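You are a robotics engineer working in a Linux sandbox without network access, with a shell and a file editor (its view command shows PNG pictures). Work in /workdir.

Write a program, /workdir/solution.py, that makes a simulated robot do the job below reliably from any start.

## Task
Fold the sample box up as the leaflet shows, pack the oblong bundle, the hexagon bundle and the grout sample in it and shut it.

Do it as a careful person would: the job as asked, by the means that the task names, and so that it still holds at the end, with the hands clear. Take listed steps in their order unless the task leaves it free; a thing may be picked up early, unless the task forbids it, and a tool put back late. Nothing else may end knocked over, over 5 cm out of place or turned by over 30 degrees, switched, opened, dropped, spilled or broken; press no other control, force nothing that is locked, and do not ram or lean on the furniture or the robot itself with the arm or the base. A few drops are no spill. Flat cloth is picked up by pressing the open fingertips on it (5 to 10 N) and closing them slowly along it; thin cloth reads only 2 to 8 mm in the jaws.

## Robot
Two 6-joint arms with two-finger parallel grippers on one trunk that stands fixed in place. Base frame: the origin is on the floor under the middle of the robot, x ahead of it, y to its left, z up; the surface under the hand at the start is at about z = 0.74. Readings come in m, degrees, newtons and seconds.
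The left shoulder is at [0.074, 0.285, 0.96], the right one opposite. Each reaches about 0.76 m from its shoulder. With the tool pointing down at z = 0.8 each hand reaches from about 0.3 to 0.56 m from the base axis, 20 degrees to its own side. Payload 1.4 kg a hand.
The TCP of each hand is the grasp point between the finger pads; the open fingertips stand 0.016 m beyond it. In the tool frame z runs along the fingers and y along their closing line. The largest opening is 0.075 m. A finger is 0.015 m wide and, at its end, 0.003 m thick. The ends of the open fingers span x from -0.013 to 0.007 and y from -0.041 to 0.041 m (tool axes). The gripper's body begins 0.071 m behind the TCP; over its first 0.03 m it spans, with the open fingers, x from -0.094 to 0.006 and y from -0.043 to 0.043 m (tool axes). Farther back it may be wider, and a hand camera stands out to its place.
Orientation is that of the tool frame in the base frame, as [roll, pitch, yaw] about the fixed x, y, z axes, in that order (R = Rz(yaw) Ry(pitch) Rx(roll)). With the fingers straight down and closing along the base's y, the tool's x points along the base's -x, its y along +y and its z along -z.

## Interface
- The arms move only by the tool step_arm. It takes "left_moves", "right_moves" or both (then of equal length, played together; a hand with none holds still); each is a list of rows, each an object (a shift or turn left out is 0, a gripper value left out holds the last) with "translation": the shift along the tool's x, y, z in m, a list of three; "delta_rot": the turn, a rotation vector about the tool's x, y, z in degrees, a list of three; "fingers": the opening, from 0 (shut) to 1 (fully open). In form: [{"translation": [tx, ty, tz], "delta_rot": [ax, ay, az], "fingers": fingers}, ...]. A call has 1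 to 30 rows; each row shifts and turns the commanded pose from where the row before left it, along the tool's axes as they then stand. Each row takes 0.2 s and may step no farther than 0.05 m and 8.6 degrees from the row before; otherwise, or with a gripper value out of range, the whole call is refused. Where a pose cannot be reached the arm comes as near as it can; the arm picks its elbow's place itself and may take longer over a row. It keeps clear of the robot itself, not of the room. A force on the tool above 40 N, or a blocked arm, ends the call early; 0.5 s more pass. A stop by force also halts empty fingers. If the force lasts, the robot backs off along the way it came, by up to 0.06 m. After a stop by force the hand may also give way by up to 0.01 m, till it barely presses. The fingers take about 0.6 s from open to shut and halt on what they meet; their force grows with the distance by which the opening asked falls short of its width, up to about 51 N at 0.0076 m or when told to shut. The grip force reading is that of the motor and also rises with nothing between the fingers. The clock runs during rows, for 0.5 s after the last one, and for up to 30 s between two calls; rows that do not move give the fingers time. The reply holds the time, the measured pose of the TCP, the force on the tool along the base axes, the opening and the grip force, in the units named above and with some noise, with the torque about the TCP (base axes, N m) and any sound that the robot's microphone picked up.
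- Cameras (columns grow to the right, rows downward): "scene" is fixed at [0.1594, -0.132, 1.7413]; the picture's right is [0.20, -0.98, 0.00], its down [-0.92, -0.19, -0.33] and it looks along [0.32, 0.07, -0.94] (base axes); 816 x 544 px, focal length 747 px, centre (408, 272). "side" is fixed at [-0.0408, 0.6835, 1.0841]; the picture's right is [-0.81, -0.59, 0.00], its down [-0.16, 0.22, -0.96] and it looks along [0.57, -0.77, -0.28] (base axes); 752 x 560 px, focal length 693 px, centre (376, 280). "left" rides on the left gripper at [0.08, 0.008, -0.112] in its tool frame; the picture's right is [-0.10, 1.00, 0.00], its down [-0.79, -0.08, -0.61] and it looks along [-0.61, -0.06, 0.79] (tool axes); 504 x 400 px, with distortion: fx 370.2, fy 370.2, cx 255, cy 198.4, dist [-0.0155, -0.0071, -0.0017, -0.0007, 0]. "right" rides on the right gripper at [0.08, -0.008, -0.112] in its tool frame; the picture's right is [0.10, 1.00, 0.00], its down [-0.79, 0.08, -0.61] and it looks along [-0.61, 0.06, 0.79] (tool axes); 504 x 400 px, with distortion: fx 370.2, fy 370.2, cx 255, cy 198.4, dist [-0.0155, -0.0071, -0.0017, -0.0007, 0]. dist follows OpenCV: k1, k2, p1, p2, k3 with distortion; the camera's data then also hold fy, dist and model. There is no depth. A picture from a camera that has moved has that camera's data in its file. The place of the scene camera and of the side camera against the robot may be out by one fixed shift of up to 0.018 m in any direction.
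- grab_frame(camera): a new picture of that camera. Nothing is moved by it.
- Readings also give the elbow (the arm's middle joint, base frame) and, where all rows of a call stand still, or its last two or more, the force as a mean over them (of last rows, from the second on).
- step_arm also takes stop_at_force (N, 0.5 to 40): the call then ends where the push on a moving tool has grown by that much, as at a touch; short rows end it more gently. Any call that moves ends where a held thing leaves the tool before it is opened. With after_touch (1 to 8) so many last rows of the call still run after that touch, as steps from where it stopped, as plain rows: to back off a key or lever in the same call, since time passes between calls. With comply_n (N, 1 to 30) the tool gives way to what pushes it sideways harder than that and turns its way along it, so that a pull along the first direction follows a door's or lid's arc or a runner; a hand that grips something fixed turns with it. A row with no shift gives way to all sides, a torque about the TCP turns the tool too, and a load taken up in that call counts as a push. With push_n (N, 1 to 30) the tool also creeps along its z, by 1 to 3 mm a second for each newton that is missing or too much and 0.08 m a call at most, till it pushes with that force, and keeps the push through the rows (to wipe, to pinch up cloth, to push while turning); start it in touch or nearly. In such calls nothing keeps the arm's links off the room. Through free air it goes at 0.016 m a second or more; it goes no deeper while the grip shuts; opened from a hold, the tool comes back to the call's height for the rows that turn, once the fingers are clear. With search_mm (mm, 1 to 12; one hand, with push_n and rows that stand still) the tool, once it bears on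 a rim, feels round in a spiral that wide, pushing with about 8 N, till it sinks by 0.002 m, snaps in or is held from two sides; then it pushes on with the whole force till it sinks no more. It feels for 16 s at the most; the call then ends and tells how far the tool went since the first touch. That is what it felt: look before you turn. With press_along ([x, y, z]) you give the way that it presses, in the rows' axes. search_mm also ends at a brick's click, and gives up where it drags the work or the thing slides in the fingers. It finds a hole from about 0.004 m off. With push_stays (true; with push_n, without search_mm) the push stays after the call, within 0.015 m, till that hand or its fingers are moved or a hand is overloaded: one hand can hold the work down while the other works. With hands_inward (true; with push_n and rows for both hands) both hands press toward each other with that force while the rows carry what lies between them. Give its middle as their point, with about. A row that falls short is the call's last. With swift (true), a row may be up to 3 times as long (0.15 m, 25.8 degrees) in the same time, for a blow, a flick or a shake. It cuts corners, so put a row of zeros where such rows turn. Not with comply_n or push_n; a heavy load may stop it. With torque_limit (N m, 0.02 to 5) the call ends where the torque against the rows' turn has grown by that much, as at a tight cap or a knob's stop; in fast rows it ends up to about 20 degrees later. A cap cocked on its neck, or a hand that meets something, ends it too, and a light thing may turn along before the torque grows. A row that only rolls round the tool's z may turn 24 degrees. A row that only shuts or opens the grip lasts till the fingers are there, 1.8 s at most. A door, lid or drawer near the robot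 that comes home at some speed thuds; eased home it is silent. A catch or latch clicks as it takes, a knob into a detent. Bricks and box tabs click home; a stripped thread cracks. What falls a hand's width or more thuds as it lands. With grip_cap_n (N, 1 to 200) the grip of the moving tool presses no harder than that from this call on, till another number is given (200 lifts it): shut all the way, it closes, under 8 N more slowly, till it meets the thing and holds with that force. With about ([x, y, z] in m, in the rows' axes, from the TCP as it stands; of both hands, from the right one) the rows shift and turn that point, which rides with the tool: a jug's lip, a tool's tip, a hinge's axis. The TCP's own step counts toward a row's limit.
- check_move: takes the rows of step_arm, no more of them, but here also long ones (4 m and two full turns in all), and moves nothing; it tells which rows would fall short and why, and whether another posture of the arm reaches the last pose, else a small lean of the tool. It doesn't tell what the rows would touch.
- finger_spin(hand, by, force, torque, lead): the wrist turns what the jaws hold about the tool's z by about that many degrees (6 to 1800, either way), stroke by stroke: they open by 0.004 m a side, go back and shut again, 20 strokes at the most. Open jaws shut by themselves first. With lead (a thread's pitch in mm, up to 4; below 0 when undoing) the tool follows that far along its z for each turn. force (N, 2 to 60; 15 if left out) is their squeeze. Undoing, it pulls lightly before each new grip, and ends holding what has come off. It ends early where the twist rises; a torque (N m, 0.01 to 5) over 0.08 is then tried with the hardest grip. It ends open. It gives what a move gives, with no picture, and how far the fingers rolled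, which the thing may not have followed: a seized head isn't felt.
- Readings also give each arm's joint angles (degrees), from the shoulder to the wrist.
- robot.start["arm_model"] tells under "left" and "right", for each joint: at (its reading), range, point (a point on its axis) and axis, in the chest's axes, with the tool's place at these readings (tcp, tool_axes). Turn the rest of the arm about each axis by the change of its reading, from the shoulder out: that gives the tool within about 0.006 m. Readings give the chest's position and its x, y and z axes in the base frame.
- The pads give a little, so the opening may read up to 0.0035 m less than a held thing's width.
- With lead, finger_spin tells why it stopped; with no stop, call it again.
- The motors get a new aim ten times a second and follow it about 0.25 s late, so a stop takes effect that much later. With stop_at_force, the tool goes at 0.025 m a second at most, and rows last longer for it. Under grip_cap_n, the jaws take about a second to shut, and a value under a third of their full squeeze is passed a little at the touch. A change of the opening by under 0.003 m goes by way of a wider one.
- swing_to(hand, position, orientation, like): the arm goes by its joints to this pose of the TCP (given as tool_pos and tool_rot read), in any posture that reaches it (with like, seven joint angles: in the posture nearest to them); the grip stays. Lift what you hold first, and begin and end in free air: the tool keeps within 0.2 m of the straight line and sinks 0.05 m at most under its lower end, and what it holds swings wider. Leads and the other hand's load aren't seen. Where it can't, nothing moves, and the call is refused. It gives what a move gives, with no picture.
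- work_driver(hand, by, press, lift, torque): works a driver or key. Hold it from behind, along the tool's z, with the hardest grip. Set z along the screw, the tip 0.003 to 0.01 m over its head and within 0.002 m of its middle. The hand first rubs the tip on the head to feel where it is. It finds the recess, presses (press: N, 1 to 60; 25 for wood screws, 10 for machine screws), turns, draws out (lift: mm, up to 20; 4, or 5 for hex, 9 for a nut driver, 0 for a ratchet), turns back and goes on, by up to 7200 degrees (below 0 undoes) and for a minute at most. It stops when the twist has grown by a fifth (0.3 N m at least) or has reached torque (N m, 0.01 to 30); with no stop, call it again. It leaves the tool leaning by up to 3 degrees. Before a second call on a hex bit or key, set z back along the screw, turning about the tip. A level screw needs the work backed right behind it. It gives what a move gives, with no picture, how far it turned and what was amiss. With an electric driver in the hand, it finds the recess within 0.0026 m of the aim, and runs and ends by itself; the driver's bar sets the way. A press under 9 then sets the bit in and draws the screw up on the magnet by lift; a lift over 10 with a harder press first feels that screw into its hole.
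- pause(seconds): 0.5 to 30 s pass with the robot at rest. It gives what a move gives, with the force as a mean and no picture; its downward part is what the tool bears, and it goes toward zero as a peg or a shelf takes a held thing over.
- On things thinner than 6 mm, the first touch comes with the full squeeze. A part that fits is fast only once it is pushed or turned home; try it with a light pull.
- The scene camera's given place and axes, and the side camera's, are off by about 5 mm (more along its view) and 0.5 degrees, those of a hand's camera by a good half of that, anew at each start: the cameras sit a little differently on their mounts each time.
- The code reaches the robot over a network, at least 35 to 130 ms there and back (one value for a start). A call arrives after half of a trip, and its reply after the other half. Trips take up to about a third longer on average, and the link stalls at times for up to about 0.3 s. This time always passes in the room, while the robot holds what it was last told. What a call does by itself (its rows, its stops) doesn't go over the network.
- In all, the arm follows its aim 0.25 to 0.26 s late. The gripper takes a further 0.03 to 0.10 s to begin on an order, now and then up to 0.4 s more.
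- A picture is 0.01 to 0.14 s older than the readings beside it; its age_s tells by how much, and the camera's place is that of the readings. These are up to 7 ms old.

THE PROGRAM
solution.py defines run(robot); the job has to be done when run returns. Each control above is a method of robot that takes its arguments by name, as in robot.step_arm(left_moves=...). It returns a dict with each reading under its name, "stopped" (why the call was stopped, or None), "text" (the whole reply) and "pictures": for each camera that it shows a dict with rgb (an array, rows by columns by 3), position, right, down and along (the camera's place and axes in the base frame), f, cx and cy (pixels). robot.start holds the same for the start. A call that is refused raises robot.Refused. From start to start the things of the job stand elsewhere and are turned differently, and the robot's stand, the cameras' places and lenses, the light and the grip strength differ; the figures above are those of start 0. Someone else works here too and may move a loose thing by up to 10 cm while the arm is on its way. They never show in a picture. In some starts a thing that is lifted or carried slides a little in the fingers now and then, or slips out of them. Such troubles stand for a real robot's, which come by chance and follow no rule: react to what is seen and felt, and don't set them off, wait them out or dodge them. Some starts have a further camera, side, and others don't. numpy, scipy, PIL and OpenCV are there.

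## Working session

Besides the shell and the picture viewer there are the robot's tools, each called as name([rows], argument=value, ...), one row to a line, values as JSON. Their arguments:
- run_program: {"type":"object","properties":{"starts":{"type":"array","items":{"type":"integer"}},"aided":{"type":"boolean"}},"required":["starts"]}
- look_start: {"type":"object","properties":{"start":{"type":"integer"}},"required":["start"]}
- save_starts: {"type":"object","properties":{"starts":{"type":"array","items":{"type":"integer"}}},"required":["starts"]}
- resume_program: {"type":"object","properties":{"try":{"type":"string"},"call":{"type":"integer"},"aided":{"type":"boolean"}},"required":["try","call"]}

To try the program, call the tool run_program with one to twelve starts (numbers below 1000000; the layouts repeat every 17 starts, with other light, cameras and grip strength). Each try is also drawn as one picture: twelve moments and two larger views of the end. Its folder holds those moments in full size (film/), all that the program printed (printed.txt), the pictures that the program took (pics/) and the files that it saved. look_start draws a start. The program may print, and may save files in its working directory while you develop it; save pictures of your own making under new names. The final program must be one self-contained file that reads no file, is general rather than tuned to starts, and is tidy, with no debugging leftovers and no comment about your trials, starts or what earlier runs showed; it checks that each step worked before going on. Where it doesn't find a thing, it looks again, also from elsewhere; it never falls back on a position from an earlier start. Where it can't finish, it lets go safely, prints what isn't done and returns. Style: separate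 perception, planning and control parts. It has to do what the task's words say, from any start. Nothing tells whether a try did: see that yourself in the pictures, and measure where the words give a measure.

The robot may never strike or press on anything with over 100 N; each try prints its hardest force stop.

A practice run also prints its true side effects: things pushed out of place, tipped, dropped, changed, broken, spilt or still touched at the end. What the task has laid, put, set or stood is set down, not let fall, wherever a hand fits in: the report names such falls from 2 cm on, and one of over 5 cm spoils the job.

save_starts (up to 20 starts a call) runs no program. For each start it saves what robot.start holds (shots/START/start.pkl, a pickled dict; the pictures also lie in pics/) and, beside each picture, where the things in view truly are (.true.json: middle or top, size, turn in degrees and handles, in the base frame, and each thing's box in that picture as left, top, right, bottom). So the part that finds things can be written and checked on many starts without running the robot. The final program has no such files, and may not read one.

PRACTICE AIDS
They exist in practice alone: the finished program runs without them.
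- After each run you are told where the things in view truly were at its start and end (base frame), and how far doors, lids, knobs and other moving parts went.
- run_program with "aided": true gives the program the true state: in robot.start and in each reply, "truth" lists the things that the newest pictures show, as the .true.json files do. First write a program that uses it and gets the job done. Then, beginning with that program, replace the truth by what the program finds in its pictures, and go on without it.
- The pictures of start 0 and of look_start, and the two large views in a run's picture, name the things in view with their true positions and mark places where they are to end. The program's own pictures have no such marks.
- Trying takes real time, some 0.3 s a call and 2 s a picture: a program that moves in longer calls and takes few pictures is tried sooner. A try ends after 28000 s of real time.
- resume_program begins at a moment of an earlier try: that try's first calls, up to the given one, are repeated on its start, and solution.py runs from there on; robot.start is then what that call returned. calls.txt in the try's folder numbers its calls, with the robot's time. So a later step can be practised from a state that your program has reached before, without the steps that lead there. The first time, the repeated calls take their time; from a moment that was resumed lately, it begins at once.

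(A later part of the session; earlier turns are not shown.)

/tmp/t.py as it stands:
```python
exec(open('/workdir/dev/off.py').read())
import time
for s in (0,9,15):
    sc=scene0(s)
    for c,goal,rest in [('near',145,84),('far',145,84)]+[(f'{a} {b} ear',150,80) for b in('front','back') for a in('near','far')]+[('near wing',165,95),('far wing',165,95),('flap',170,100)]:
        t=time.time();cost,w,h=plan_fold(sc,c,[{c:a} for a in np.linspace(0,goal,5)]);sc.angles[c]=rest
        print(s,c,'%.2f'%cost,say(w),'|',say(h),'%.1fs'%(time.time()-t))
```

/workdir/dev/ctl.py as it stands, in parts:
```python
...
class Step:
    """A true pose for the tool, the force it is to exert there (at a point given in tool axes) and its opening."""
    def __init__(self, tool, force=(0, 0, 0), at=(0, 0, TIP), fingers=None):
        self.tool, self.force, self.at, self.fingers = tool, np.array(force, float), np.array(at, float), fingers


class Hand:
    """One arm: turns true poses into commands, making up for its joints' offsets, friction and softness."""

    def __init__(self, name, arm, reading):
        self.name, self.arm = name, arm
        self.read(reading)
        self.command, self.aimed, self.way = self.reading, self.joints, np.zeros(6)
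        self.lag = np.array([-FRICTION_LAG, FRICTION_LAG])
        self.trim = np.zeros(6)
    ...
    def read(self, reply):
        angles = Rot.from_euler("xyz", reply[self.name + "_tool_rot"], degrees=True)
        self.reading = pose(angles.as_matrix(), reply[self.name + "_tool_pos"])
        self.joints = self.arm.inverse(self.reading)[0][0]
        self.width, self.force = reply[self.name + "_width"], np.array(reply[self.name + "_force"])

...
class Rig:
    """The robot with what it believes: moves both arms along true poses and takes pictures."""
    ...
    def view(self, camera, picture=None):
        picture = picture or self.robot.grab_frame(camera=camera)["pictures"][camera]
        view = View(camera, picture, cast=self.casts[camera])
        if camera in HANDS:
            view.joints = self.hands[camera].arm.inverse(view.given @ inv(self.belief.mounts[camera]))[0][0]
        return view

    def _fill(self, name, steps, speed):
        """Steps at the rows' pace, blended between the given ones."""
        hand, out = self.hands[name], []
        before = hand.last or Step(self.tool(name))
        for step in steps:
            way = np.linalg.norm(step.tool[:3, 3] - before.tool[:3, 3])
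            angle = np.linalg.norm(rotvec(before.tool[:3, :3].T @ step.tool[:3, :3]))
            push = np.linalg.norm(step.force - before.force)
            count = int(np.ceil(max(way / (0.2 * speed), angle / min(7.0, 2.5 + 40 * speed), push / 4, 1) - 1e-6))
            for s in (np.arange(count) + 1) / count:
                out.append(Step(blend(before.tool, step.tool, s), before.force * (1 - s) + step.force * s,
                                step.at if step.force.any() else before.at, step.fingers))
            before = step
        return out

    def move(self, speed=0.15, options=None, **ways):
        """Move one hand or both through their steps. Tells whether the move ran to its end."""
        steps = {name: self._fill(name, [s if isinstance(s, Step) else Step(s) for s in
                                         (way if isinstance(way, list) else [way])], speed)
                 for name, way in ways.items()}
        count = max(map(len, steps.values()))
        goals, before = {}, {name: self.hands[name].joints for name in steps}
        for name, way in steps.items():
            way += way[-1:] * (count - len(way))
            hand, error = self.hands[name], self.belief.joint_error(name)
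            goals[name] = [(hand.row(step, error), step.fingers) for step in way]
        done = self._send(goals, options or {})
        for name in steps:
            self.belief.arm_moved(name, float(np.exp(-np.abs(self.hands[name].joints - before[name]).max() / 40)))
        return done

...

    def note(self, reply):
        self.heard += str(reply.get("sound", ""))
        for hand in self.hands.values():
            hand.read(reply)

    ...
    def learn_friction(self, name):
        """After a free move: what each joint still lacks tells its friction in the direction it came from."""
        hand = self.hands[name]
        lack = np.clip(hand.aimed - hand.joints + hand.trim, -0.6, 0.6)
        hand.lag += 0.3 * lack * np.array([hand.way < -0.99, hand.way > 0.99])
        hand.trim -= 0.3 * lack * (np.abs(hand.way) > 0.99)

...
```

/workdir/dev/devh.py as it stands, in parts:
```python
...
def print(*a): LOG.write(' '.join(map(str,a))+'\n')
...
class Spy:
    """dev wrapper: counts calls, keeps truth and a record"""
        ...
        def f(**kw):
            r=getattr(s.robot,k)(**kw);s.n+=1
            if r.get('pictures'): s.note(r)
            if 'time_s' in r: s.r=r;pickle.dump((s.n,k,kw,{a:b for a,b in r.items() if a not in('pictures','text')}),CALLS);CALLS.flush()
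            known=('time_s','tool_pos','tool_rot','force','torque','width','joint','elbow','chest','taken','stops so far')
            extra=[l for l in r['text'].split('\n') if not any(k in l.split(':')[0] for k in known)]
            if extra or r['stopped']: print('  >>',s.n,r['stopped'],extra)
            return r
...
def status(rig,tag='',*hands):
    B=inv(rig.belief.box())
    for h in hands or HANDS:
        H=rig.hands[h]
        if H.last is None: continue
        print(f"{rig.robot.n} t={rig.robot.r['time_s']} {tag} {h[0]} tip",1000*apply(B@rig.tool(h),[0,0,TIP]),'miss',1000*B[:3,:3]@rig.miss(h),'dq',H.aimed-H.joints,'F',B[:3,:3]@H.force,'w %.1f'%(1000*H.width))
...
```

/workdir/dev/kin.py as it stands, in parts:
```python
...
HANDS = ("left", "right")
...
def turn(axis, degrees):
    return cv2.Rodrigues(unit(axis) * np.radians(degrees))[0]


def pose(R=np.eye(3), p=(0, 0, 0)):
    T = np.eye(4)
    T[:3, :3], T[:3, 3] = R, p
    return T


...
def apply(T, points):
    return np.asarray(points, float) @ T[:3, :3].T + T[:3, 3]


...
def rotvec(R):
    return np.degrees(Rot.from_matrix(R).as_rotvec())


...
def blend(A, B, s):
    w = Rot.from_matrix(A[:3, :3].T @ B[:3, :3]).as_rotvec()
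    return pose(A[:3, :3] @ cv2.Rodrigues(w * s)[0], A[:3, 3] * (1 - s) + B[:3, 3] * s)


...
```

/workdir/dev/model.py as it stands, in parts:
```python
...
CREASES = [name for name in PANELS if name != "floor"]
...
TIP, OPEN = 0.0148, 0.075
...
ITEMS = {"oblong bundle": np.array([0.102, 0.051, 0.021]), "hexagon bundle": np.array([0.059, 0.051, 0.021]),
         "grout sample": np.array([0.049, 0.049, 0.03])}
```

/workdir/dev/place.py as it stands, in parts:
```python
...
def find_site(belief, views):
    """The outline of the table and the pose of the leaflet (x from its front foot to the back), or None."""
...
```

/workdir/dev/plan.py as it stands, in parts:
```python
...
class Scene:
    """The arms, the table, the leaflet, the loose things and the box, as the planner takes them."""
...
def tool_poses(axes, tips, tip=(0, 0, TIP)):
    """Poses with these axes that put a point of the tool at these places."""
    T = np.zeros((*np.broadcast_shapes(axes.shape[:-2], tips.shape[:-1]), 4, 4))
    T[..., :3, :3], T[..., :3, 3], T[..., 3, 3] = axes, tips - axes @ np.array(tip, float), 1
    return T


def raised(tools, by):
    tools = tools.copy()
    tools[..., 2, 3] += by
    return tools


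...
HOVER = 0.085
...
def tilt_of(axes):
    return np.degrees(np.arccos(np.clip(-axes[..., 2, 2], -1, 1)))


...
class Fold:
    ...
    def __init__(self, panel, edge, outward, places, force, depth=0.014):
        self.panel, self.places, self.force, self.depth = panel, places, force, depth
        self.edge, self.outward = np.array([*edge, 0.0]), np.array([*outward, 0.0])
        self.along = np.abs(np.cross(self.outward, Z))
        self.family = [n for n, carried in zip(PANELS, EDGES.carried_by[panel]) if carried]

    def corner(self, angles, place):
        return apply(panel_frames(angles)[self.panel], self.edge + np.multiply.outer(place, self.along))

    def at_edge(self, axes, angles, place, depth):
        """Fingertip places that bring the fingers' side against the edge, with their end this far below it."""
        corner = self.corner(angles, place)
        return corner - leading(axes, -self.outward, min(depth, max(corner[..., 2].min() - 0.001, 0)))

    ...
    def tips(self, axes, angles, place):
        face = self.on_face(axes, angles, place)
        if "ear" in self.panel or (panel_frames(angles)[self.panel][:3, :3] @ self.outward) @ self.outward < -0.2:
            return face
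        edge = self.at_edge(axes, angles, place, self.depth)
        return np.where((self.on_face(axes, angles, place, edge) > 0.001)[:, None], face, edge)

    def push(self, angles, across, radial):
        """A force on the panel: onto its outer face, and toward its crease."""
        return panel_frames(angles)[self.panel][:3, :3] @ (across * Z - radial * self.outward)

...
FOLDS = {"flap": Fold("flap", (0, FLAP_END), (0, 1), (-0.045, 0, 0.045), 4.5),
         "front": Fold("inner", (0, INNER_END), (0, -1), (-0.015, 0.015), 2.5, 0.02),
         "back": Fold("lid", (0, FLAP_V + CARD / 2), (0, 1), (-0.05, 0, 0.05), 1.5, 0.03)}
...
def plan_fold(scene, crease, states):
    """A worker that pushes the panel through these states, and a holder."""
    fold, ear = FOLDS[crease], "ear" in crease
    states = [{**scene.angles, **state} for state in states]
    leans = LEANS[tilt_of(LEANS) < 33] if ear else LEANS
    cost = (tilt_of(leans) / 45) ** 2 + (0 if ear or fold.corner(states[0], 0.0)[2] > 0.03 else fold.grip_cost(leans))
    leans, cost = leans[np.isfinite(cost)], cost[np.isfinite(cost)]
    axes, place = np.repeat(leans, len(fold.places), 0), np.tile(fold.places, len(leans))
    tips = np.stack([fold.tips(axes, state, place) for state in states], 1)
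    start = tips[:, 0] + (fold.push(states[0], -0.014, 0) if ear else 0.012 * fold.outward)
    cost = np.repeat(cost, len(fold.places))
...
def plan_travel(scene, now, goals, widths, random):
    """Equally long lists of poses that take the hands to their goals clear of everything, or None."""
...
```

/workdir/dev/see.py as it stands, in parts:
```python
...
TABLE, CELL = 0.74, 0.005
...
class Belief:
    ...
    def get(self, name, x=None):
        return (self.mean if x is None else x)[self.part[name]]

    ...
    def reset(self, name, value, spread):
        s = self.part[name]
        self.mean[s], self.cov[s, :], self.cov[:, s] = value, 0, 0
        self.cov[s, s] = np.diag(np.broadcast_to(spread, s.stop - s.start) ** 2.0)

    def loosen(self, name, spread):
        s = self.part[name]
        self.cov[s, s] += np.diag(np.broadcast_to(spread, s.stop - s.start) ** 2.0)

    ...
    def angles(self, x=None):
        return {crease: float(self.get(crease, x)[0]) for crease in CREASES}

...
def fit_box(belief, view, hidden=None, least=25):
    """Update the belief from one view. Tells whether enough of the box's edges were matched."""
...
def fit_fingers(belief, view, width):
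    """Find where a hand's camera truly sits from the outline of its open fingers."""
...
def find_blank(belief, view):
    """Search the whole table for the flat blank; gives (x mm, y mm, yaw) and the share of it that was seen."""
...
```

```bash
cd /workdir; python3 - <<'E'
s=open('dev/plan.py').read()
s=s.replace('if "ear" in self.panel or','if self.upright or').replace('''fold, ear = FOLDS[crease], "ear" in crease''','''fold = FOLDS[crease]
    ear = fold.upright''').replace('''        self.along = np.abs(''','''        self.upright, self.along = panel.endswith(" ear"), np.abs(''')
open('dev/plan.py','w').write(s)
s=open('dev/ctl.py').read()
a=s.index("    def _fill(");b=s.index("        for name, way in steps.items():\n            way +=")
s=s[:a]+'''    def _fill(self, ways, speed):
        """Steps at the rows' pace, blended between the given ones; a shorter way waits at its end."""
        before = {name: self.hands[name].last or Step(self.tool(name)) for name in ways}
        steps = {name: [] for name in ways}
        for k in range(max(map(len, ways.values()))):
            after = {name: way[min(k, len(way) - 1)] for name, way in ways.items()}
            count = int(np.ceil(max(before[name].rows_to(after[name], speed) for name in ways) - 1e-6))
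            for name in ways:
                steps[name] += [before[name].toward(after[name], (i + 1) / count) for i in range(count)]
            before = after
        return steps

    def move(self, speed=0.15, options=None, **ways):
        """Move one hand or both through their steps. Tells whether the move ran to its end."""
        steps = self._fill({name: [s if isinstance(s, Step) else Step(s) for s in (way if isinstance(way, list) else [way])]
                            for name, way in ways.items()}, speed)
        goals, before = {}, {name: self.hands[name].joints for name in steps}
'''+s[b:].replace("            way += way[-1:] * (count - len(way))\n","")
s=s.replace('''np.array(at, float), fingers
''','''np.array(at, float), fingers

    def rows_to(self, other, speed):
        way = np.linalg.norm(other.tool[:3, 3] - self.tool[:3, 3])
        angle = np.linalg.norm(rotvec(self.tool[:3, :3].T @ other.tool[:3, :3]))
        return max(way / (0.2 * speed), angle / min(8.0, 2.5 + 40 * speed), np.linalg.norm(other.force - self.force) / 5, 1)

    def toward(self, other, share):
        return Step(blend(self.tool, other.tool, share), self.force + (other.force - self.force) * share,
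                    other.at if other.force.any() else self.at, other.fingers)
''')
s=s.replace('''    def note(self, reply):''','''    def wait(self, seconds):
        self.note(self.robot.pause(seconds=seconds))

    def note(self, reply):''')
open('dev/ctl.py','w').write(s)
E
python3 /tmp/t.py
cat > dev/job.py <<'E'


# ----------------------------------------------------------------------------- the job

class Trouble(Exception):
    """A piece of work went wrong; the hands are to back off before anything else is tried."""


PRESS = 20.0


class Job:
    def __init__(self, robot):
        self.rig = Rig(robot)
        self.belief, self.random = self.rig.belief, np.random.default_rng(1)
        self.things, self.table, self.leaflet = {}, None, None

    def scene(self):
        return Scene(self.belief.arms, self.table, self.leaflet, dict(self.things), self.belief.box(), self.belief.angles())

    # -- moving

    def step(self, tool, force=(0, 0, 0), width=None):
        """A step given in the box frame."""
        box = self.belief.box()
        return Step(box @ tool, box[:3, :3] @ force, fingers=None if width is None else width / OPEN)

    def move(self, speed, options=None, **ways):
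        if not self.rig.move(speed, options, **ways):
            raise Trouble("a move was stopped")

    def travel(self, width=None, **goals):
        """Take the hands through free air to these poses in the base frame."""
        now = {h: self.rig.tool(h) for h in HANDS}
        widths = {h: self.rig.hands[h].width if width is None or h not in goals else width for h in HANDS}
        ways = plan_travel(self.scene(), now, goals, widths, self.random)
        if ways is None:
            raise Trouble("no free way")
        self.move(0.22, **{h: [Step(T, fingers=None if width is None or h not in goals else width / OPEN) for T in way]
                           for h, way in ways.items()})
        for hand in goals:
            self.rig.learn_friction(hand)

    def back_off(self, *hands):
        """Ease off and rise straight up."""
        ways = {}
        for hand in hands:
            tool = self.rig.tool(hand)
            ways[hand] = [Step(tool), Step(raised(tool, max(0.02, TABLE + HOVER - apply(tool, [0, 0, TIP])[2])))]
        self.rig.move(0.12, **ways)

    # -- folding

    def take_hold(self, worker, holder):
        box = self.belief.box()
        self.travel(0.0, **{option.hand: box @ option.keys[0] for option in (worker, holder)})
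        self.look(worker.hand, holder.hand)
        down = holder.keys[1]
        self.move(0.12, **{holder.hand: self.step(raised(down, 0.012)), worker.hand: self.step(worker.keys[0])})
        self.move(0.04, **{holder.hand: [self.step(raised(down, -0.003)), self.step(down, -PRESS * Z)]})

    def stroke(self, speed, worker, holder, tips, forces):
        """The worker's fingertips go through these places; the holder bears half of their sideways push."""
        axes, held = worker.keys[1][:3, :3], self.rig.hands[holder.hand].last.tool
        steps = [self.step(tool_poses(axes, tip), force) for tip, force in zip(tips, forces)]
        holds = [Step(held, step.force * [-0.5, -0.5, 0] - PRESS * Z) for step in steps]
        self.move(speed, **{worker.hand: steps, holder.hand: holds})

    def lift_edge(self, fold, worker, holder, states, radial):
        """Raise a flat panel by the friction of fingertips pressed against its cut edge."""
        axes, place, none = worker.keys[1][None, :3, :3], np.array([worker.made_of]), np.zeros(3)
        tips = [fold.at_edge(axes, state, place, 0.0)[0] for state in states]
        outside = tips[0] + 0.009 * fold.outward
        self.stroke(0.12, worker, holder, [outside + 0.012 * Z], [none])
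        self.look(worker.hand)
        self.stroke(0.04, worker, holder, [outside - 0.002 * Z, outside, tips[0], tips[0]],
                    [none, -3 * Z, -3 * Z, fold.push(states[0], 0, radial) - 2 * Z])
        self.check("edge")
        forces = [fold.push(state, fold.force * min(1, i / 2), radial) for i, state in enumerate(states)]
        self.stroke(0.08, worker, holder, tips[1:], forces[1:])
        self.check("lifted")
        back = tips[len(tips) // 2] + 0.008 * fold.outward
        self.stroke(0.08, worker, holder, [tips[-1], back, outside + 0.004 * (Z + fold.outward)], [forces[-1] * 0.2, none, none])

    def sweep(self, fold, worker, holder, states, seconds, back_to):
        """Push the panel through these states, keep it there a while, and ease it back."""
        axes, place, none = worker.keys[1][None, :3, :3], np.array([worker.made_of]), np.zeros(3)
        tips = [fold.tips(axes, state, place)[0] for state in states]
        outside = tips[0] + (fold.push(states[0], -0.014, 0) if fold.upright else 0.01 * fold.outward)
        self.stroke(0.1, worker, holder, [outside], [none])
        low = [fold.corner(state, 0.0)[2] < 0.8 * np.linalg.norm(fold.corner(state, 0.0) - fold.edge) + 0.02 and
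               i < len(states) / 3 and not fold.upright for i, state in enumerate(states)]
        forces = [fold.push(state, fold.force * min(1, i / 3), 2.5 * low[i]) for i, state in enumerate(states)]
        self.stroke(0.07, worker, holder, tips[:1] + tips, [none] + forces)
        self.check("over")
        if seconds:
            self.rig.wait(seconds)
        eased = list(range(len(states) - 2, back_to - 1, -1))
        self.stroke(0.1, worker, holder, [tips[i] for i in eased],
                    [forces[i] * (i - back_to) / len(eased) * 0.8 for i in eased])

    def fold(self, crease, over, seconds):
        fold = FOLDS[crease]
        states = lambda a, b, count: [{**self.belief.angles(), crease: x} for x in np.linspace(a, b, count)]
        cost, worker, holder = plan_fold(self.scene(), crease, states(self.belief.angle(crease), over, 5))
        self.report(crease, cost, worker, holder)
        if worker is None:
            raise Trouble("no way to reach the " + crease)
        self.take_hold(worker, holder)
        if not fold.upright and self.belief.angle(crease) < 9:
            self.lift_edge(fold, worker, holder, states(self.belief.angle(crease), 44, 7), self.radial)
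            self.look(worker.hand)
            if self.belief.angle(crease) < 7:
                raise Trouble("the " + crease + " did not come up")
        start = self.belief.angle(crease)
        count = int((over - start) / 9) + 2
        self.sweep(fold, worker, holder, states(start, over, count), seconds,
                   max(0, int((0.56 * over - 14 - start) / (over - start) * (count - 1))))
        self.back_off(worker.hand, holder.hand)
        self.belief.loosen("box", [3, 3, 1])
        self.look(worker.hand, holder.hand)
E
cat > dev/devj.py <<'E'

def say(o):
    if o is None: return '-'
    R=o.keys[1][:3,:3];return f"{o.hand[0]} c={o.cost:.2f} at={np.round(o.made_of*1000)} tilt={tilt_of(R):.0f} az={np.degrees(np.arctan2(-R[1,2],-R[0,2])):.0f} x={np.degrees(np.arctan2(R[1,0],R[0,0])):.0f}"
class Dev(Job):
    def __init__(s,robot):
        Job.__init__(s,Spy(robot));s.spy=s.rig.robot;s.radial=9
    def begin(s):
        rig,b=s.rig,s.belief;V=[rig.view(c,s.spy.start['pictures'][c]) for c in('scene','left','right')]
        at,sc=find_blank(b,V[0]);b.reset('box',at,[15,15,2]);fit_box(b,V[0])
        for v in V[1:]: fit_fingers(b,v,OPEN);fit_box(b,v)
        s.table,s.leaflet=find_site(b,V)[:2];s.cheat_things()
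    def cheat_things(s): s.things={k:pose(turn(Z,s.spy.T[k]['yaw']),s.spy.T[k]['centre']) for k in ITEMS if k in s.spy.T}
    def look(s,*c): look(s.rig,*c);s.cheat_things()
    def check(s,tag):
        s.rig.view('scene');T=dict(s.spy.fresh)
        for h in HANDS: s.rig.view(h);T.update(s.spy.fresh)
        t=T.get('sample box',{});print('  CHECK',tag,t.get('centre'),t.get('yaw'),' '.join(f"{k}={t['now']:.0f}" for k,t in T.items() if k in CREASES and abs(t['now'])>1.5));status(s.rig,'   ')
    def report(s,c,cost,w,h): print('PLAN',c,'%.2f'%cost,say(w),'|',say(h))
    def attempt(s,f,*a):
        try: f(*a);return True
        except Trouble as e: print('TROUBLE',e);s.back_off(*HANDS);s.belief.loosen('box',[8,8,2]);s.look(*HANDS)
E
cat > dev/e12.py <<'E'
def run(robot):
    j=Dev(robot);j.begin()
    for c,over,t in (('near',145,6),('far',145,6),('far wing',165,3)):
        j.attempt(j.fold,c,over,t)
E
cat > dev/mk.sh <<'E'
#!/bin/bash
cd /workdir/dev; cat kin.py model.py shape.py see.py place.py plan.py ctl.py job.py devh.py devj.py "$@" > ../solution.py; python3 -m py_compile ../solution.py
E
dev/mk.sh e12.py
```

```text
0 near 0.82 r c=0.29 at=-55.0 tilt=16 az=-158 x=92 | l c=0.28 at=[0. 0. 3.] tilt=24 az=60 x=124 1.5s
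0 far 1.35 l c=0.72 at=55.0 tilt=32 az=68 x=97 | r c=0.38 at=[-25.   0.   3.] tilt=24 az=150 x=115 1.0s
0 near front ear 0.00 r c=0.00 at=-118.0 tilt=0 az=-180 x=135 | l c=0.00 at=[ 50. 110.   3.] tilt=0 az=-180 x=30 1.4s
0 far front ear 0.35 r c=0.34 at=118.0 tilt=24 az=-158 x=93 | l c=0.00 at=[-50. 110.   3.] tilt=0 az=-180 x=180 1.2s
0 near back ear 0.17 l c=0.00 at=-118.0 tilt=0 az=-180 x=90 | r c=0.17 at=[   0. -110.    3.] tilt=12 az=-120 x=179 1.4s
0 far back ear 0.04 l c=0.00 at=118.0 tilt=0 az=-180 x=180 | r c=0.04 at=[ -50. -110.    3.] tilt=0 az=-180 x=90 1.2s
0 near wing inf - | - 0.4s
0 far wing 0.67 l c=0.36 at=200.0 tilt=16 az=45 x=135 | r c=0.30 at=[-25. 178.   3.] tilt=24 az=-120 x=-56 0.9s
0 flap 1.63 l c=0.98 at=45.0 tilt=16 az=112 x=-178 | r c=0.62 at=[ 50. 178.   3.] tilt=24 az=-150 x=146 0.7s
9 near 1.62 r c=0.67 at=-55.0 tilt=32 az=-112 x=-83 | l c=0.07 at=[25. 30.  3.] tilt=12 az=90 x=121 1.9s
9 far inf - | - 0.4s
9 near front ear 0.00 r c=0.00 at=-118.0 tilt=0 az=-180 x=158 | l c=0.00 at=[-50. 110.   3.] tilt=0 az=-180 x=180 1.4s
9 far front ear 0.20 r c=0.13 at=118.0 tilt=16 az=-158 x=-67 | l c=0.07 at=[-50. 110.   3.] tilt=12 az=180 x=-149 0.9s
9 near back ear 0.07 l c=0.00 at=-118.0 tilt=0 az=-180 x=68 | r c=0.07 at=[  50. -110.    3.] tilt=12 az=-90 x=90 1.5s
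9 far back ear 0.10 l c=0.03 at=118.0 tilt=8 az=135 x=67 | r c=0.07 at=[ -50. -110.    3.] tilt=12 az=-150 x=120 1.1s
9 near wing inf - | - 0.4s
9 far wing 2.97 l c=1.55 at=248.0 tilt=8 az=-67 x=-90 | r c=0.30 at=[-25. 178.   3.] tilt=24 az=-120 x=-56 0.8s
9 flap 0.97 l c=0.16 at=45.0 tilt=8 az=22 x=-90 | r c=0.30 at=[-25. 178.   3.] tilt=24 az=-120 x=-56 0.8s
15 near inf - | - 0.4s
15 far 1.30 l c=0.67 at=55.0 tilt=32 az=68 x=97 | r c=0.31 at=[0. 0. 3.] tilt=24 az=180 x=116 0.8s
15 near front ear 0.07 r c=0.00 at=-118.0 tilt=0 az=-180 x=112 | l c=0.07 at=[  0. 110.   3.] tilt=12 az=120 x=151 1.1s
15 far front ear 0.13 r c=0.13 at=118.0 tilt=16 az=-158 x=112 | l c=0.00 at=[-50. 110.   3.] tilt=0 az=-180 x=-150 1.0s
15 near back ear 0.48 l c=0.40 at=-118.0 tilt=16 az=-0 x=90 | r c=0.08 at=[  50. -110.    3.] tilt=12 az=-90 x=180 1.0s
15 far back ear 0.00 l c=0.00 at=118.0 tilt=0 az=-180 x=112 | r c=0.00 at=[   0. -110.    3.] tilt=0 az=-180 x=120 1.0s
15 near wing inf - | - 0.3s
15 far wing 1.32 l c=0.34 at=248.0 tilt=16 az=23 x=-88 | r c=0.36 at=[  0. 178.   3.] tilt=24 az=-120 x=-56 0.8s
15 flap 1.39 l c=0.15 at=45.0 tilt=8 az=22 x=-90 | r c=0.36 at=[  0. 178.   3.] tilt=24 az=-120 x=-56 0.7s
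```

run_program(starts=[0,3,8], aided=true)

```text
start 0: the program ran to its end; ended at 93 s after 62 calls; force stops 0; side effects: none; picture: runs/018_start0/film.png
truly, at the start (base frame, m): sample box middle [0.415, -0.011, 0.741], turned 27.0 degrees; oblong bundle middle [0.444, -0.365, 0.75], turned -12.0 degrees; sample box inside top [0.415, -0.009, 0.743], turned 27.0 degrees; hexagon bundle middle [0.358, -0.232, 0.75], turned 76.0 degrees; grout sample middle [0.57, -0.247, 0.755], turned -47.0 degrees; sample box left back ear middle [0.263, 0.033, 0.741], turned to 0.0 degrees (shut 90.0, open 0.0); sample box back wall middle [0.368, 0.085, 0.741], turned to -0.0 degrees (shut 90.0, open 0.0); sample box left lid wing middle [0.225, 0.132, 0.741], turned to 0.0 degrees (shut 90.0, open 0.0); sample box left side middle [0.311, -0.063, 0.741], turned to 0.0 degrees (shut 90.0, open 0.0); sample box lid middle [0.322, 0.177, 0.741], turned to -0.0 degrees (shut 90.0, open 0.0); sample box left front ear middle [0.359, -0.159, 0.741], turned to -0.0 degrees (shut 90.0, open 0.0); sample box right back ear middle [0.472, 0.137, 0.741], turned to 0.0 degrees (shut 90.0, open 0.0); sample box lid flap middle [0.278, 0.264, 0.741], turned to 0.0 degrees (shut 90.0, open 0.0); sample box right lid wing middle [0.416, 0.227, 0.741], turned to 0.0 degrees (shut 90.0, open 0.0); sample box front wall middle [0.463, -0.107, 0.741], turned to -0.0 degrees (shut 90.0, open 0.0); sample box right side middle [0.52, 0.042, 0.741], turned to 0.0 degrees (shut 90.0, open 0.0)
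truly, at the end (base frame, m): sample box middle [0.415, -0.011, 0.742], turned 27.0 degrees; oblong bundle middle [0.444, -0.365, 0.75], turned -12.0 degrees; sample box inside top [0.414, -0.009, 0.743], turned 27.0 degrees; hexagon bundle middle [0.358, -0.232, 0.75], turned 76.0 degrees; grout sample middle [0.57, -0.247, 0.755], turned -47.0 degrees; sample box lid middle [0.321, 0.176, 0.741], turned to 0.0 degrees (shut 90.0, open 0.0); sample box right lid wing middle [0.415, 0.227, 0.742], turned to 0.0 degrees (shut 90.0, open 0.0); sample box back wall middle [0.367, 0.085, 0.742], turned to -0.0 degrees (shut 90.0, open 0.0); sample box left lid wing middle [0.224, 0.131, 0.742], turned to 0.2 degrees (shut 90.0, open 0.0); sample box left back ear middle [0.263, 0.032, 0.742], turned to 0.1 degrees (shut 90.0, open 0.0); sample box right back ear middle [0.472, 0.137, 0.742], turned to 0.1 degrees (shut 90.0, open 0.0); sample box lid flap middle [0.278, 0.263, 0.742], turned to 0.0 degrees (shut 90.0, open 0.0); sample box left side middle [0.31, -0.063, 0.742], turned to 0.1 degrees (shut 90.0, open 0.0); sample box right side middle [0.52, 0.042, 0.742], turned to 0.3 degrees (shut 90.0, open 0.0); leaflet middle [0.73, 0.149, 0.873], turned -92.0 degrees; sample box front wall middle [0.463, -0.107, 0.742], turned to 0.0 degrees (shut 90.0, open 0.0)
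truly, parts that move: sample box left back ear turns from 90 (shut) to 0 (open) degrees: 0 at the start, 0 to 0.1 on the way, 0.1 at the end; sample box back wall turns from 90 (shut) to 0 (open) degrees: -0 at the start, -0.1 to 0.1 on the way, -0 at the end; sample box left lid wing turns from 90 (shut) to 0 (open) degrees: 0 at the start, 0 to 0.2 on the way, 0.2 at the end; sample box left side turns from 90 (shut) to 0 (open) degrees: 0 at the start, 0 to 0.1 on the way, 0.1 at the end; sample box lid turns from 90 (shut) to 0 (open) degrees: -0 at the start, -0.1 to 0.1 on the way, 0 at the end; sample box left front ear turns from 90 (shut) to 0 (open) degrees: -0 at the start, -0 to -0 on the way, -0 at the end; sample box right back ear turns from 90 (shut) to 0 (open) degrees: 0 at the start, 0 to 0.1 on the way, 0.1 at the end; sample box lid flap turns from 90 (shut) to 0 (open) degrees: 0 at the start, 0 to 0 on the way, 0 at the end

start 3: the program ran to its end; ended at 40 s after 19 calls; force stops 0; side effects: none; picture: runs/018_start3/film.png
truly, at the start (base frame, m): sample box middle [0.386, 0.162, 0.741], turned 14.0 degrees; oblong bundle middle [0.377, -0.187, 0.75], turned -127.0 degrees; sample box inside top [0.385, 0.164, 0.743], turned 14.0 degrees; hexagon bundle middle [0.243, -0.056, 0.75], turned 60.0 degrees; grout sample middle [0.504, -0.123, 0.755], turned -17.0 degrees; sample box left side middle [0.272, 0.133, 0.741], turned to 0.0 degrees (shut 90.0, open 0.0); sample box left front ear middle [0.299, 0.029, 0.741], turned to -0.0 degrees (shut 90.0, open 0.0); sample box left back ear middle [0.246, 0.236, 0.741], turned to 0.0 degrees (shut 90.0, open 0.0); sample box inner wall middle [0.427, 0.003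, 0.741], turned to -0.0 degrees (shut 90.0, open 0.0); sample box front wall middle [0.413, 0.058, 0.741], turned to -0.0 degrees (shut 90.0, open 0.0); sample box wall top middle [0.42, 0.03, 0.741], turned to -0.0 degrees (shut 90.0, open 0.0); sample box back wall middle [0.359, 0.266, 0.741], turned to -0.0 degrees (shut 90.0, open 0.0); sample box left lid wing middle [0.229, 0.341, 0.741], turned to 0.0 degrees (shut 90.0, open 0.0); sample box right side middle [0.499, 0.192, 0.741], turned to 0.0 degrees (shut 90.0, open 0.0); sample box right front ear middle [0.526, 0.087, 0.741], turned to -0.0 degrees (shut 90.0, open 0.0); sample box lid middle [0.334, 0.365, 0.741], turned to 0.0 degrees (shut 90.0, open 0.0)
truly, at the end (base frame, m): sample box middle [0.387, 0.165, 0.742], turned 14.0 degrees; oblong bundle middle [0.377, -0.187, 0.75], turned -127.0 degrees; sample box inside top [0.386, 0.167, 0.743], turned 14.0 degrees; hexagon bundle middle [0.243, -0.056, 0.75], turned 60.0 degrees; grout sample middle [0.504, -0.123, 0.755], turned -17.0 degrees; sample box lid middle [0.335, 0.368, 0.741], turned to 0.0 degrees (shut 90.0, open 0.0); sample box back wall middle [0.36, 0.269, 0.742], turned to -0.0 degrees (shut 90.0, open 0.0); sample box left lid wing middle [0.231, 0.345, 0.742], turned to 0.1 degrees (shut 90.0, open 0.0); sample box left back ear middle [0.247, 0.24, 0.742], turned to 0.0 degrees (shut 90.0, open 0.0); sample box right lid wing middle [0.438, 0.398, 0.742], turned to 0.0 degrees (shut 90.0, open 0.0); sample box lid flap middle [0.311, 0.463, 0.742], turned to 0.0 degrees (shut 90.0, open 0.0); sample box right back ear middle [0.474, 0.298, 0.742], turned to 0.0 degrees (shut 90.0, open 0.0); sample box left side middle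 [0.273, 0.137, 0.742], turned to 0.0 degrees (shut 90.0, open 0.0); sample box right side middle [0.5, 0.194, 0.742], turned to 0.0 degrees (shut 90.0, open 0.0); sample box front wall middle [0.413, 0.061, 0.742], turned to 0.0 degrees (shut 90.0, open 0.0); leaflet middle [0.671, 0.24, 0.873], turned -94.0 degrees
truly, parts that move: sample box left side turns from 90 (shut) to 0 (open) degrees: 0 at the start, 0 to 0 on the way, 0 at the end; sample box left front ear turns from 90 (shut) to 0 (open) degrees: -0 at the start, -0 to -0 on the way, -0 at the end; sample box left back ear turns from 90 (shut) to 0 (open) degrees: 0 at the start, 0 to 0 on the way, 0 at the end; sample box inner wall turns from 90 (shut) to 0 (open) degrees: -0 at the start, -0 to -0 on the way, -0 at the end; sample box front wall turns from 90 (shut) to 0 (open) degrees: -0 at the start, -0 to -0 on the way, 0 at the end; sample box wall top turns from 90 (shut) to 0 (open) degrees: -0 at the start, -0 to -0 on the way, -0 at the end; sample box back wall turns from 90 (shut) to 0 (open) degrees: -0 at the start, -0.1 to -0 on the way, -0 at the end; sample box left lid wing turns from 90 (shut) to 0 (open) degrees: 0 at the start, 0 to 0.1 on the way, 0.1 at the end

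start 8: the program ran to its end; ended at 68 s after 48 calls; force stops 0; side effects: none; picture: runs/018_start8/film.png
truly, at the start (base frame, m): sample box middle [0.395, 0.108, 0.741], turned 39.0 degrees; oblong bundle middle [0.495, -0.144, 0.75], turned -123.0 degrees; sample box inside top [0.394, 0.11, 0.743], turned 39.0 degrees; hexagon bundle middle [0.321, -0.141, 0.75], turned 14.0 degrees; grout sample middle [0.515, -0.251, 0.755], turned -102.0 degrees; sample box left side middle [0.304, 0.035, 0.741], turned to 0.0 degrees (shut 90.0, open 0.0); sample box left back ear middle [0.237, 0.118, 0.741], turned to 0.0 degrees (shut 90.0, open 0.0); sample box back wall middle [0.328, 0.192, 0.741], turned to -0.0 degrees (shut 90.0, open 0.0); sample box left front ear middle [0.371, -0.049, 0.741], turned to -0.0 degrees (shut 90.0, open 0.0); sample box front wall middle [0.462, 0.024, 0.741], turned to -0.0 degrees (shut 90.0, open 0.0); sample box wall top middle [0.48, 0.002, 0.741], turned to -0.0 degrees (shut 90.0, open 0.0); sample box right side middle [0.487, 0.181, 0.741], turned to -0.0 degrees (shut 90.0, open 0.0); sample box left lid wing middle [0.179, 0.208, 0.741], turned to 0.0 degrees (shut 90.0, open 0.0); sample box inner wall middle [0.498, -0.02, 0.741], turned to -0.0 degrees (shut 90.0, open 0.0); sample box lid middle [0.264, 0.272, 0.741], turned to -0.0 degrees (shut 90.0, open 0.0); sample box right back ear middle [0.42, 0.265, 0.741], turned to 0.0 degrees (shut 90.0, open 0.0)
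truly, at the end (base frame, m): sample box middle [0.393, 0.097, 0.742], turned 41.0 degrees; oblong bundle middle [0.495, -0.144, 0.75], turned -123.0 degrees; sample box inside top [0.391, 0.098, 0.743], turned 41.0 degrees; hexagon bundle middle [0.321, -0.141, 0.75], turned 14.0 degrees; grout sample middle [0.515, -0.251, 0.755], turned -102.0 degrees; sample box lid middle [0.256, 0.256, 0.741], turned to 0.0 degrees (shut 90.0, open 0.0); sample box back wall middle [0.323, 0.178, 0.742], turned to -0.0 degrees (shut 90.0, open 0.0); sample box left lid wing middle [0.173, 0.188, 0.741], turned to -0.0 degrees (shut 90.0, open 0.0); sample box left back ear middle [0.234, 0.102, 0.742], turned to 0.0 degrees (shut 90.0, open 0.0); sample box right lid wing middle [0.335, 0.328, 0.742], turned to 0.1 degrees (shut 90.0, open 0.0); sample box lid flap middle [0.192, 0.329, 0.742], turned to 0.2 degrees (shut 90.0, open 0.0); sample box right back ear middle [0.411, 0.254, 0.742], turned to 0.1 degrees (shut 90.0, open 0.0); sample box left side middle [0.304, 0.021, 0.742], turned to 0.1 degrees (shut 90.0, open 0.0); sample box right side middle [0.481, 0.174, 0.742], turned to 0.1 degrees (shut 90.0, open 0.0); sample box front wall middle [0.463, 0.016, 0.742], turned to 0.0 degrees (shut 90.0, open 0.0); sample box left front ear middle [0.374, -0.061, 0.742], turned to 0.1 degrees (shut 90.0, open 0.0)
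truly, parts that move: sample box left side turns from 90 (shut) to 0 (open) degrees: 0 at the start, 0 to 0.1 on the way, 0.1 at the end; sample box left back ear turns from 90 (shut) to 0 (open) degrees: 0 at the start, 0 to 0 on the way, 0 at the end; sample box back wall turns from 90 (shut) to 0 (open) degrees: -0 at the start, -0 to -0 on the way, -0 at the end; sample box left front ear turns from 90 (shut) to 0 (open) degrees: -0 at the start, -0 to 0.1 on the way, 0.1 at the end; sample box front wall turns from 90 (shut) to 0 (open) degrees: -0 at the start, -0 to -0 on the way, 0 at the end; sample box wall top turns from 90 (shut) to 0 (open) degrees: -0 at the start, -0 to -0 on the way, -0 at the end; sample box right side turns from 90 (shut) to 0 (open) degrees: -0 at the start, -0 to 0.1 on the way, 0.1 at the end; sample box left lid wing turns from 90 (shut) to 0 (open) degrees: 0 at the start, 0 to 0 on the way, -0 at the end
```

```bash
cd /workdir; for s in 0 3 8; do echo == $s; cat runs/018_start$s/log.txt | cut -c1-200 | grep -v "LOOK.* ok"; tail -3 runs/018_start$s/printed.txt; done
```

```text
== 0
PLAN near 0.82 r c=0.29 at=-55.0 tilt=16 az=-158 x=92 | l c=0.28 at=[0. 0. 3.] tilt=24 az=60 x=124
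  CHECK edge [0.415, -0.011, 0.741] 27.0 
11 t=22.0     l tip [-5.   5.2 -1.7] miss [ 4.4 -5.3  6.7] dq [-0.3 -0.3 -1.   0.2 -0.4  0.2] F [ 3.6 -2.2 17.8] w 0.2
11 t=22.0     r tip [-154.7  -48.5    4.6] miss [ 9.8 -0.6 -4.6] dq [ 0.1  1.6  0.1 -4.   0.3 -0.4] F [-16.9  -1.8  14.9] w 0.0
  CHECK lifted [0.415, -0.011, 0.741] 27.0 
15 t=24.1     l tip [-4.7  4.5 -1.1] miss [ 4.1 -4.6  6.1] dq [-0.3 -0.3 -0.8  0.2 -0.4  0.2] F [ 3.  -1.8 16.1] w 0.2
15 t=24.1     r tip [-63.4 -56.3  68.2] miss [-68.2   7.3 -32.3] dq [ 0.3  0.5  2.6 11.2 -0.9 -2.4] F [-1.4  0.  -1. ] w 0.0
TROUBLE the near did not come up
PLAN far 1.13 l c=0.79 at=55.0 tilt=32 az=68 x=97 | r c=0.07 at=[-25.  30.   3.] tilt=12 az=180 x=-61
  CHECK edge [0.415, -0.01, 0.741] 27.0 
32 t=53.3     l tip [138.7  52.6   1.1] miss [ 6.7 -3.1  1.3] dq [-0.  -0.1 -0.1 -1.2  0.5 -0.9] F [12.7 -2.4  0.9] w 0.2
32 t=53.3     r tip [-27.9  29.9   5.2] miss [ 3.5  0.3 -1.1] dq [ 0.1  0.5 -0.2 -0.9  0.7  0.4] F [-3.   0.9 17. ] w 0.0
  CHECK lifted [0.415, -0.01, 0.741] 27.0 
36 t=55.5     l tip [56.  74.3 18. ] miss [ 76.1 -24.8  20.3] dq [-2.9 -2.4 -2.5 -9.9  4.4 -2.4] F [ 2.8 -2.2 -0.7] w 0.2
36 t=55.5     r tip [-27.8  30.    5. ] miss [ 3.3  0.2 -1. ] dq [ 0.1  0.5 -0.3 -0.7  0.7  0.4] F [-3.4  0.4 20. ] w 0.0
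TROUBLE the far did not come up
PLAN far wing 0.70 l c=0.36 at=225.0 tilt=16 az=45 x=135 | r c=0.07 at=[-25. 178.   3.] tilt=12 az=180 x=119
  CHECK edge [0.415, -0.011, 0.742] 27.0 
53 t=84.5     l tip [131.8 222.7  -1.3] miss [ 4.7 -0.6  0.8] dq [-0.1 -0.2 -0.1 -0.6  0.3 -0.2] F [9.7 0.6 1.2] w 0.2
53 t=84.5     r tip [-26.  173.9   3.4] miss [1.  4.3 0.6] dq [ 0.2  0.2 -0.4 -0.2 -0.5  0.3] F [-4.9 -2.  19.1] w 0.0
  CHECK lifted [0.415, -0.011, 0.742] 27.0 
57 t=86.7     l tip [ 53.4 239.1  34.5] miss [ 72.  -17.1  -4.6] dq [ -1.4  -2.1  -2.7 -11.1   4.4  -1.5] F [ 2.3 -0.9 -1.3] w 0.2
57 t=86.7     r tip [-25.8 174.1   3.6] miss [0.8 4.1 0.4] dq [ 0.2  0.1 -0.1 -0.5 -0.5  0.2] F [-2.5  0.4 18.1] w 0.0
TROUBLE the far wing did not come up
== 3
PLAN near inf - | -
TROUBLE no way to reach the near
PLAN far 2.20 l c=1.83 at=55.0 tilt=32 az=68 x=97 | r c=0.37 at=[-25.  30.   3.] tilt=24 az=-150 x=120
  >> 8 stopped in row 6 (right hand): the arm was blocked (hand on something outside); the commanded pose is now the measured one ['stopped in row 6 (right hand): the arm was blocked (hand on somethin
TROUBLE a move was stopped
PLAN far wing 2.56 l c=0.58 at=248.0 tilt=8 az=-67 x=-180 | r c=1.47 at=[-25. 178.   3.] tilt=45 az=-120 x=150
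  >> 16 stopped in row 10 (right hand): the arm was blocked; the commanded pose is now the measured one ['stopped in row 10 (right hand): the arm was blocked; the commanded pose is now the measured on
TROUBLE a move was stopped
== 8
PLAN near 0.40 r c=0.29 at=-55.0 tilt=16 az=-158 x=92 | l c=0.07 at=[ 25. -25.   3.] tilt=12 az=30 x=120
  CHECK edge [0.395, 0.108, 0.741] 39.0 
11 t=20.8     l tip [ 21.8 -23.1   0.7] miss [ 3.4 -1.3  2.8] dq [-0.4  0.1 -0.8  0.6 -0.2 -0.1] F [ 2.6  1.1 17.2] w 0.0
11 t=20.8     r tip [-76.9 -55.2  34.8] miss [-68.    6.2 -34.8] dq [ 0.4  0.7  3.3  9.8  0.1 -1.3] F [0.5 0.8 0.4] w 0.4
  CHECK lifted [0.395, 0.108, 0.741] 39.0 
15 t=23.0     l tip [ 22.  -23.4   0.6] miss [ 3.2 -1.1  2.9] dq [-0.4 -0.  -0.7  0.5 -0.3 -0.1] F [ 2.6  0.9 17.1] w 0.0
15 t=23.0     r tip [-67.2 -58.1  65.5] miss [-64.4   9.  -29.7] dq [ 0.3  0.3  1.9 11.8 -1.2 -2.3] F [-1.1 -0.3 -1.1] w 0.4
TROUBLE the near did not come up
PLAN far 0.61 l c=0.53 at=55.0 tilt=16 az=45 x=135 | r c=0.07 at=[-25.  30.   3.] tilt=12 az=-120 x=91
  CHECK edge [0.395, 0.108, 0.741] 39.0 
31 t=45.7     l tip [144.4  53.4  -0.3] miss [ 4.2 -1.3 -0.3] dq [ 0.1  0.  -0.4 -0.5  1.  -0.2] F [10.6 -0.8  2.5] w 0.0
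31 t=45.7     r tip [-26.3  26.9   0.4] miss [1.2 3.  3.9] dq [-0.  -0.4  0.2 -0.4 -1.1 -0.1] F [-6.3 -0.7 17. ] w 0.4
  CHECK lifted [0.395, 0.108, 0.741] 39.0 
35 t=47.8     l tip [68.1 69.6 33. ] miss [ 67.2 -17.5   2.2] dq [-2.2 -2.5 -2.  -9.7  6.2 -1.2] F [ 2.3 -1.8 -0.3] w 0.0
35 t=47.8     r tip [-26.1  26.8   0.5] miss [1.1 3.1 3.8] dq [-0.1 -0.3  0.1 -0.2 -1.2 -0.2] F [-4.2  0.2 17.4] w 0.4
TROUBLE the far did not come up
PLAN far wing 0.95 l c=0.36 at=200.0 tilt=16 az=45 x=135 | r c=0.58 at=[-25. 178.   3.] tilt=24 az=-120 x=124
  >> 45 None ["right hand out of reach, approached as far as the arm can: row 5 (row 5: the arm would meet the robot's body; short by 0.017 m and 3.0 degrees)"]
TROUBLE a move was stopped
```

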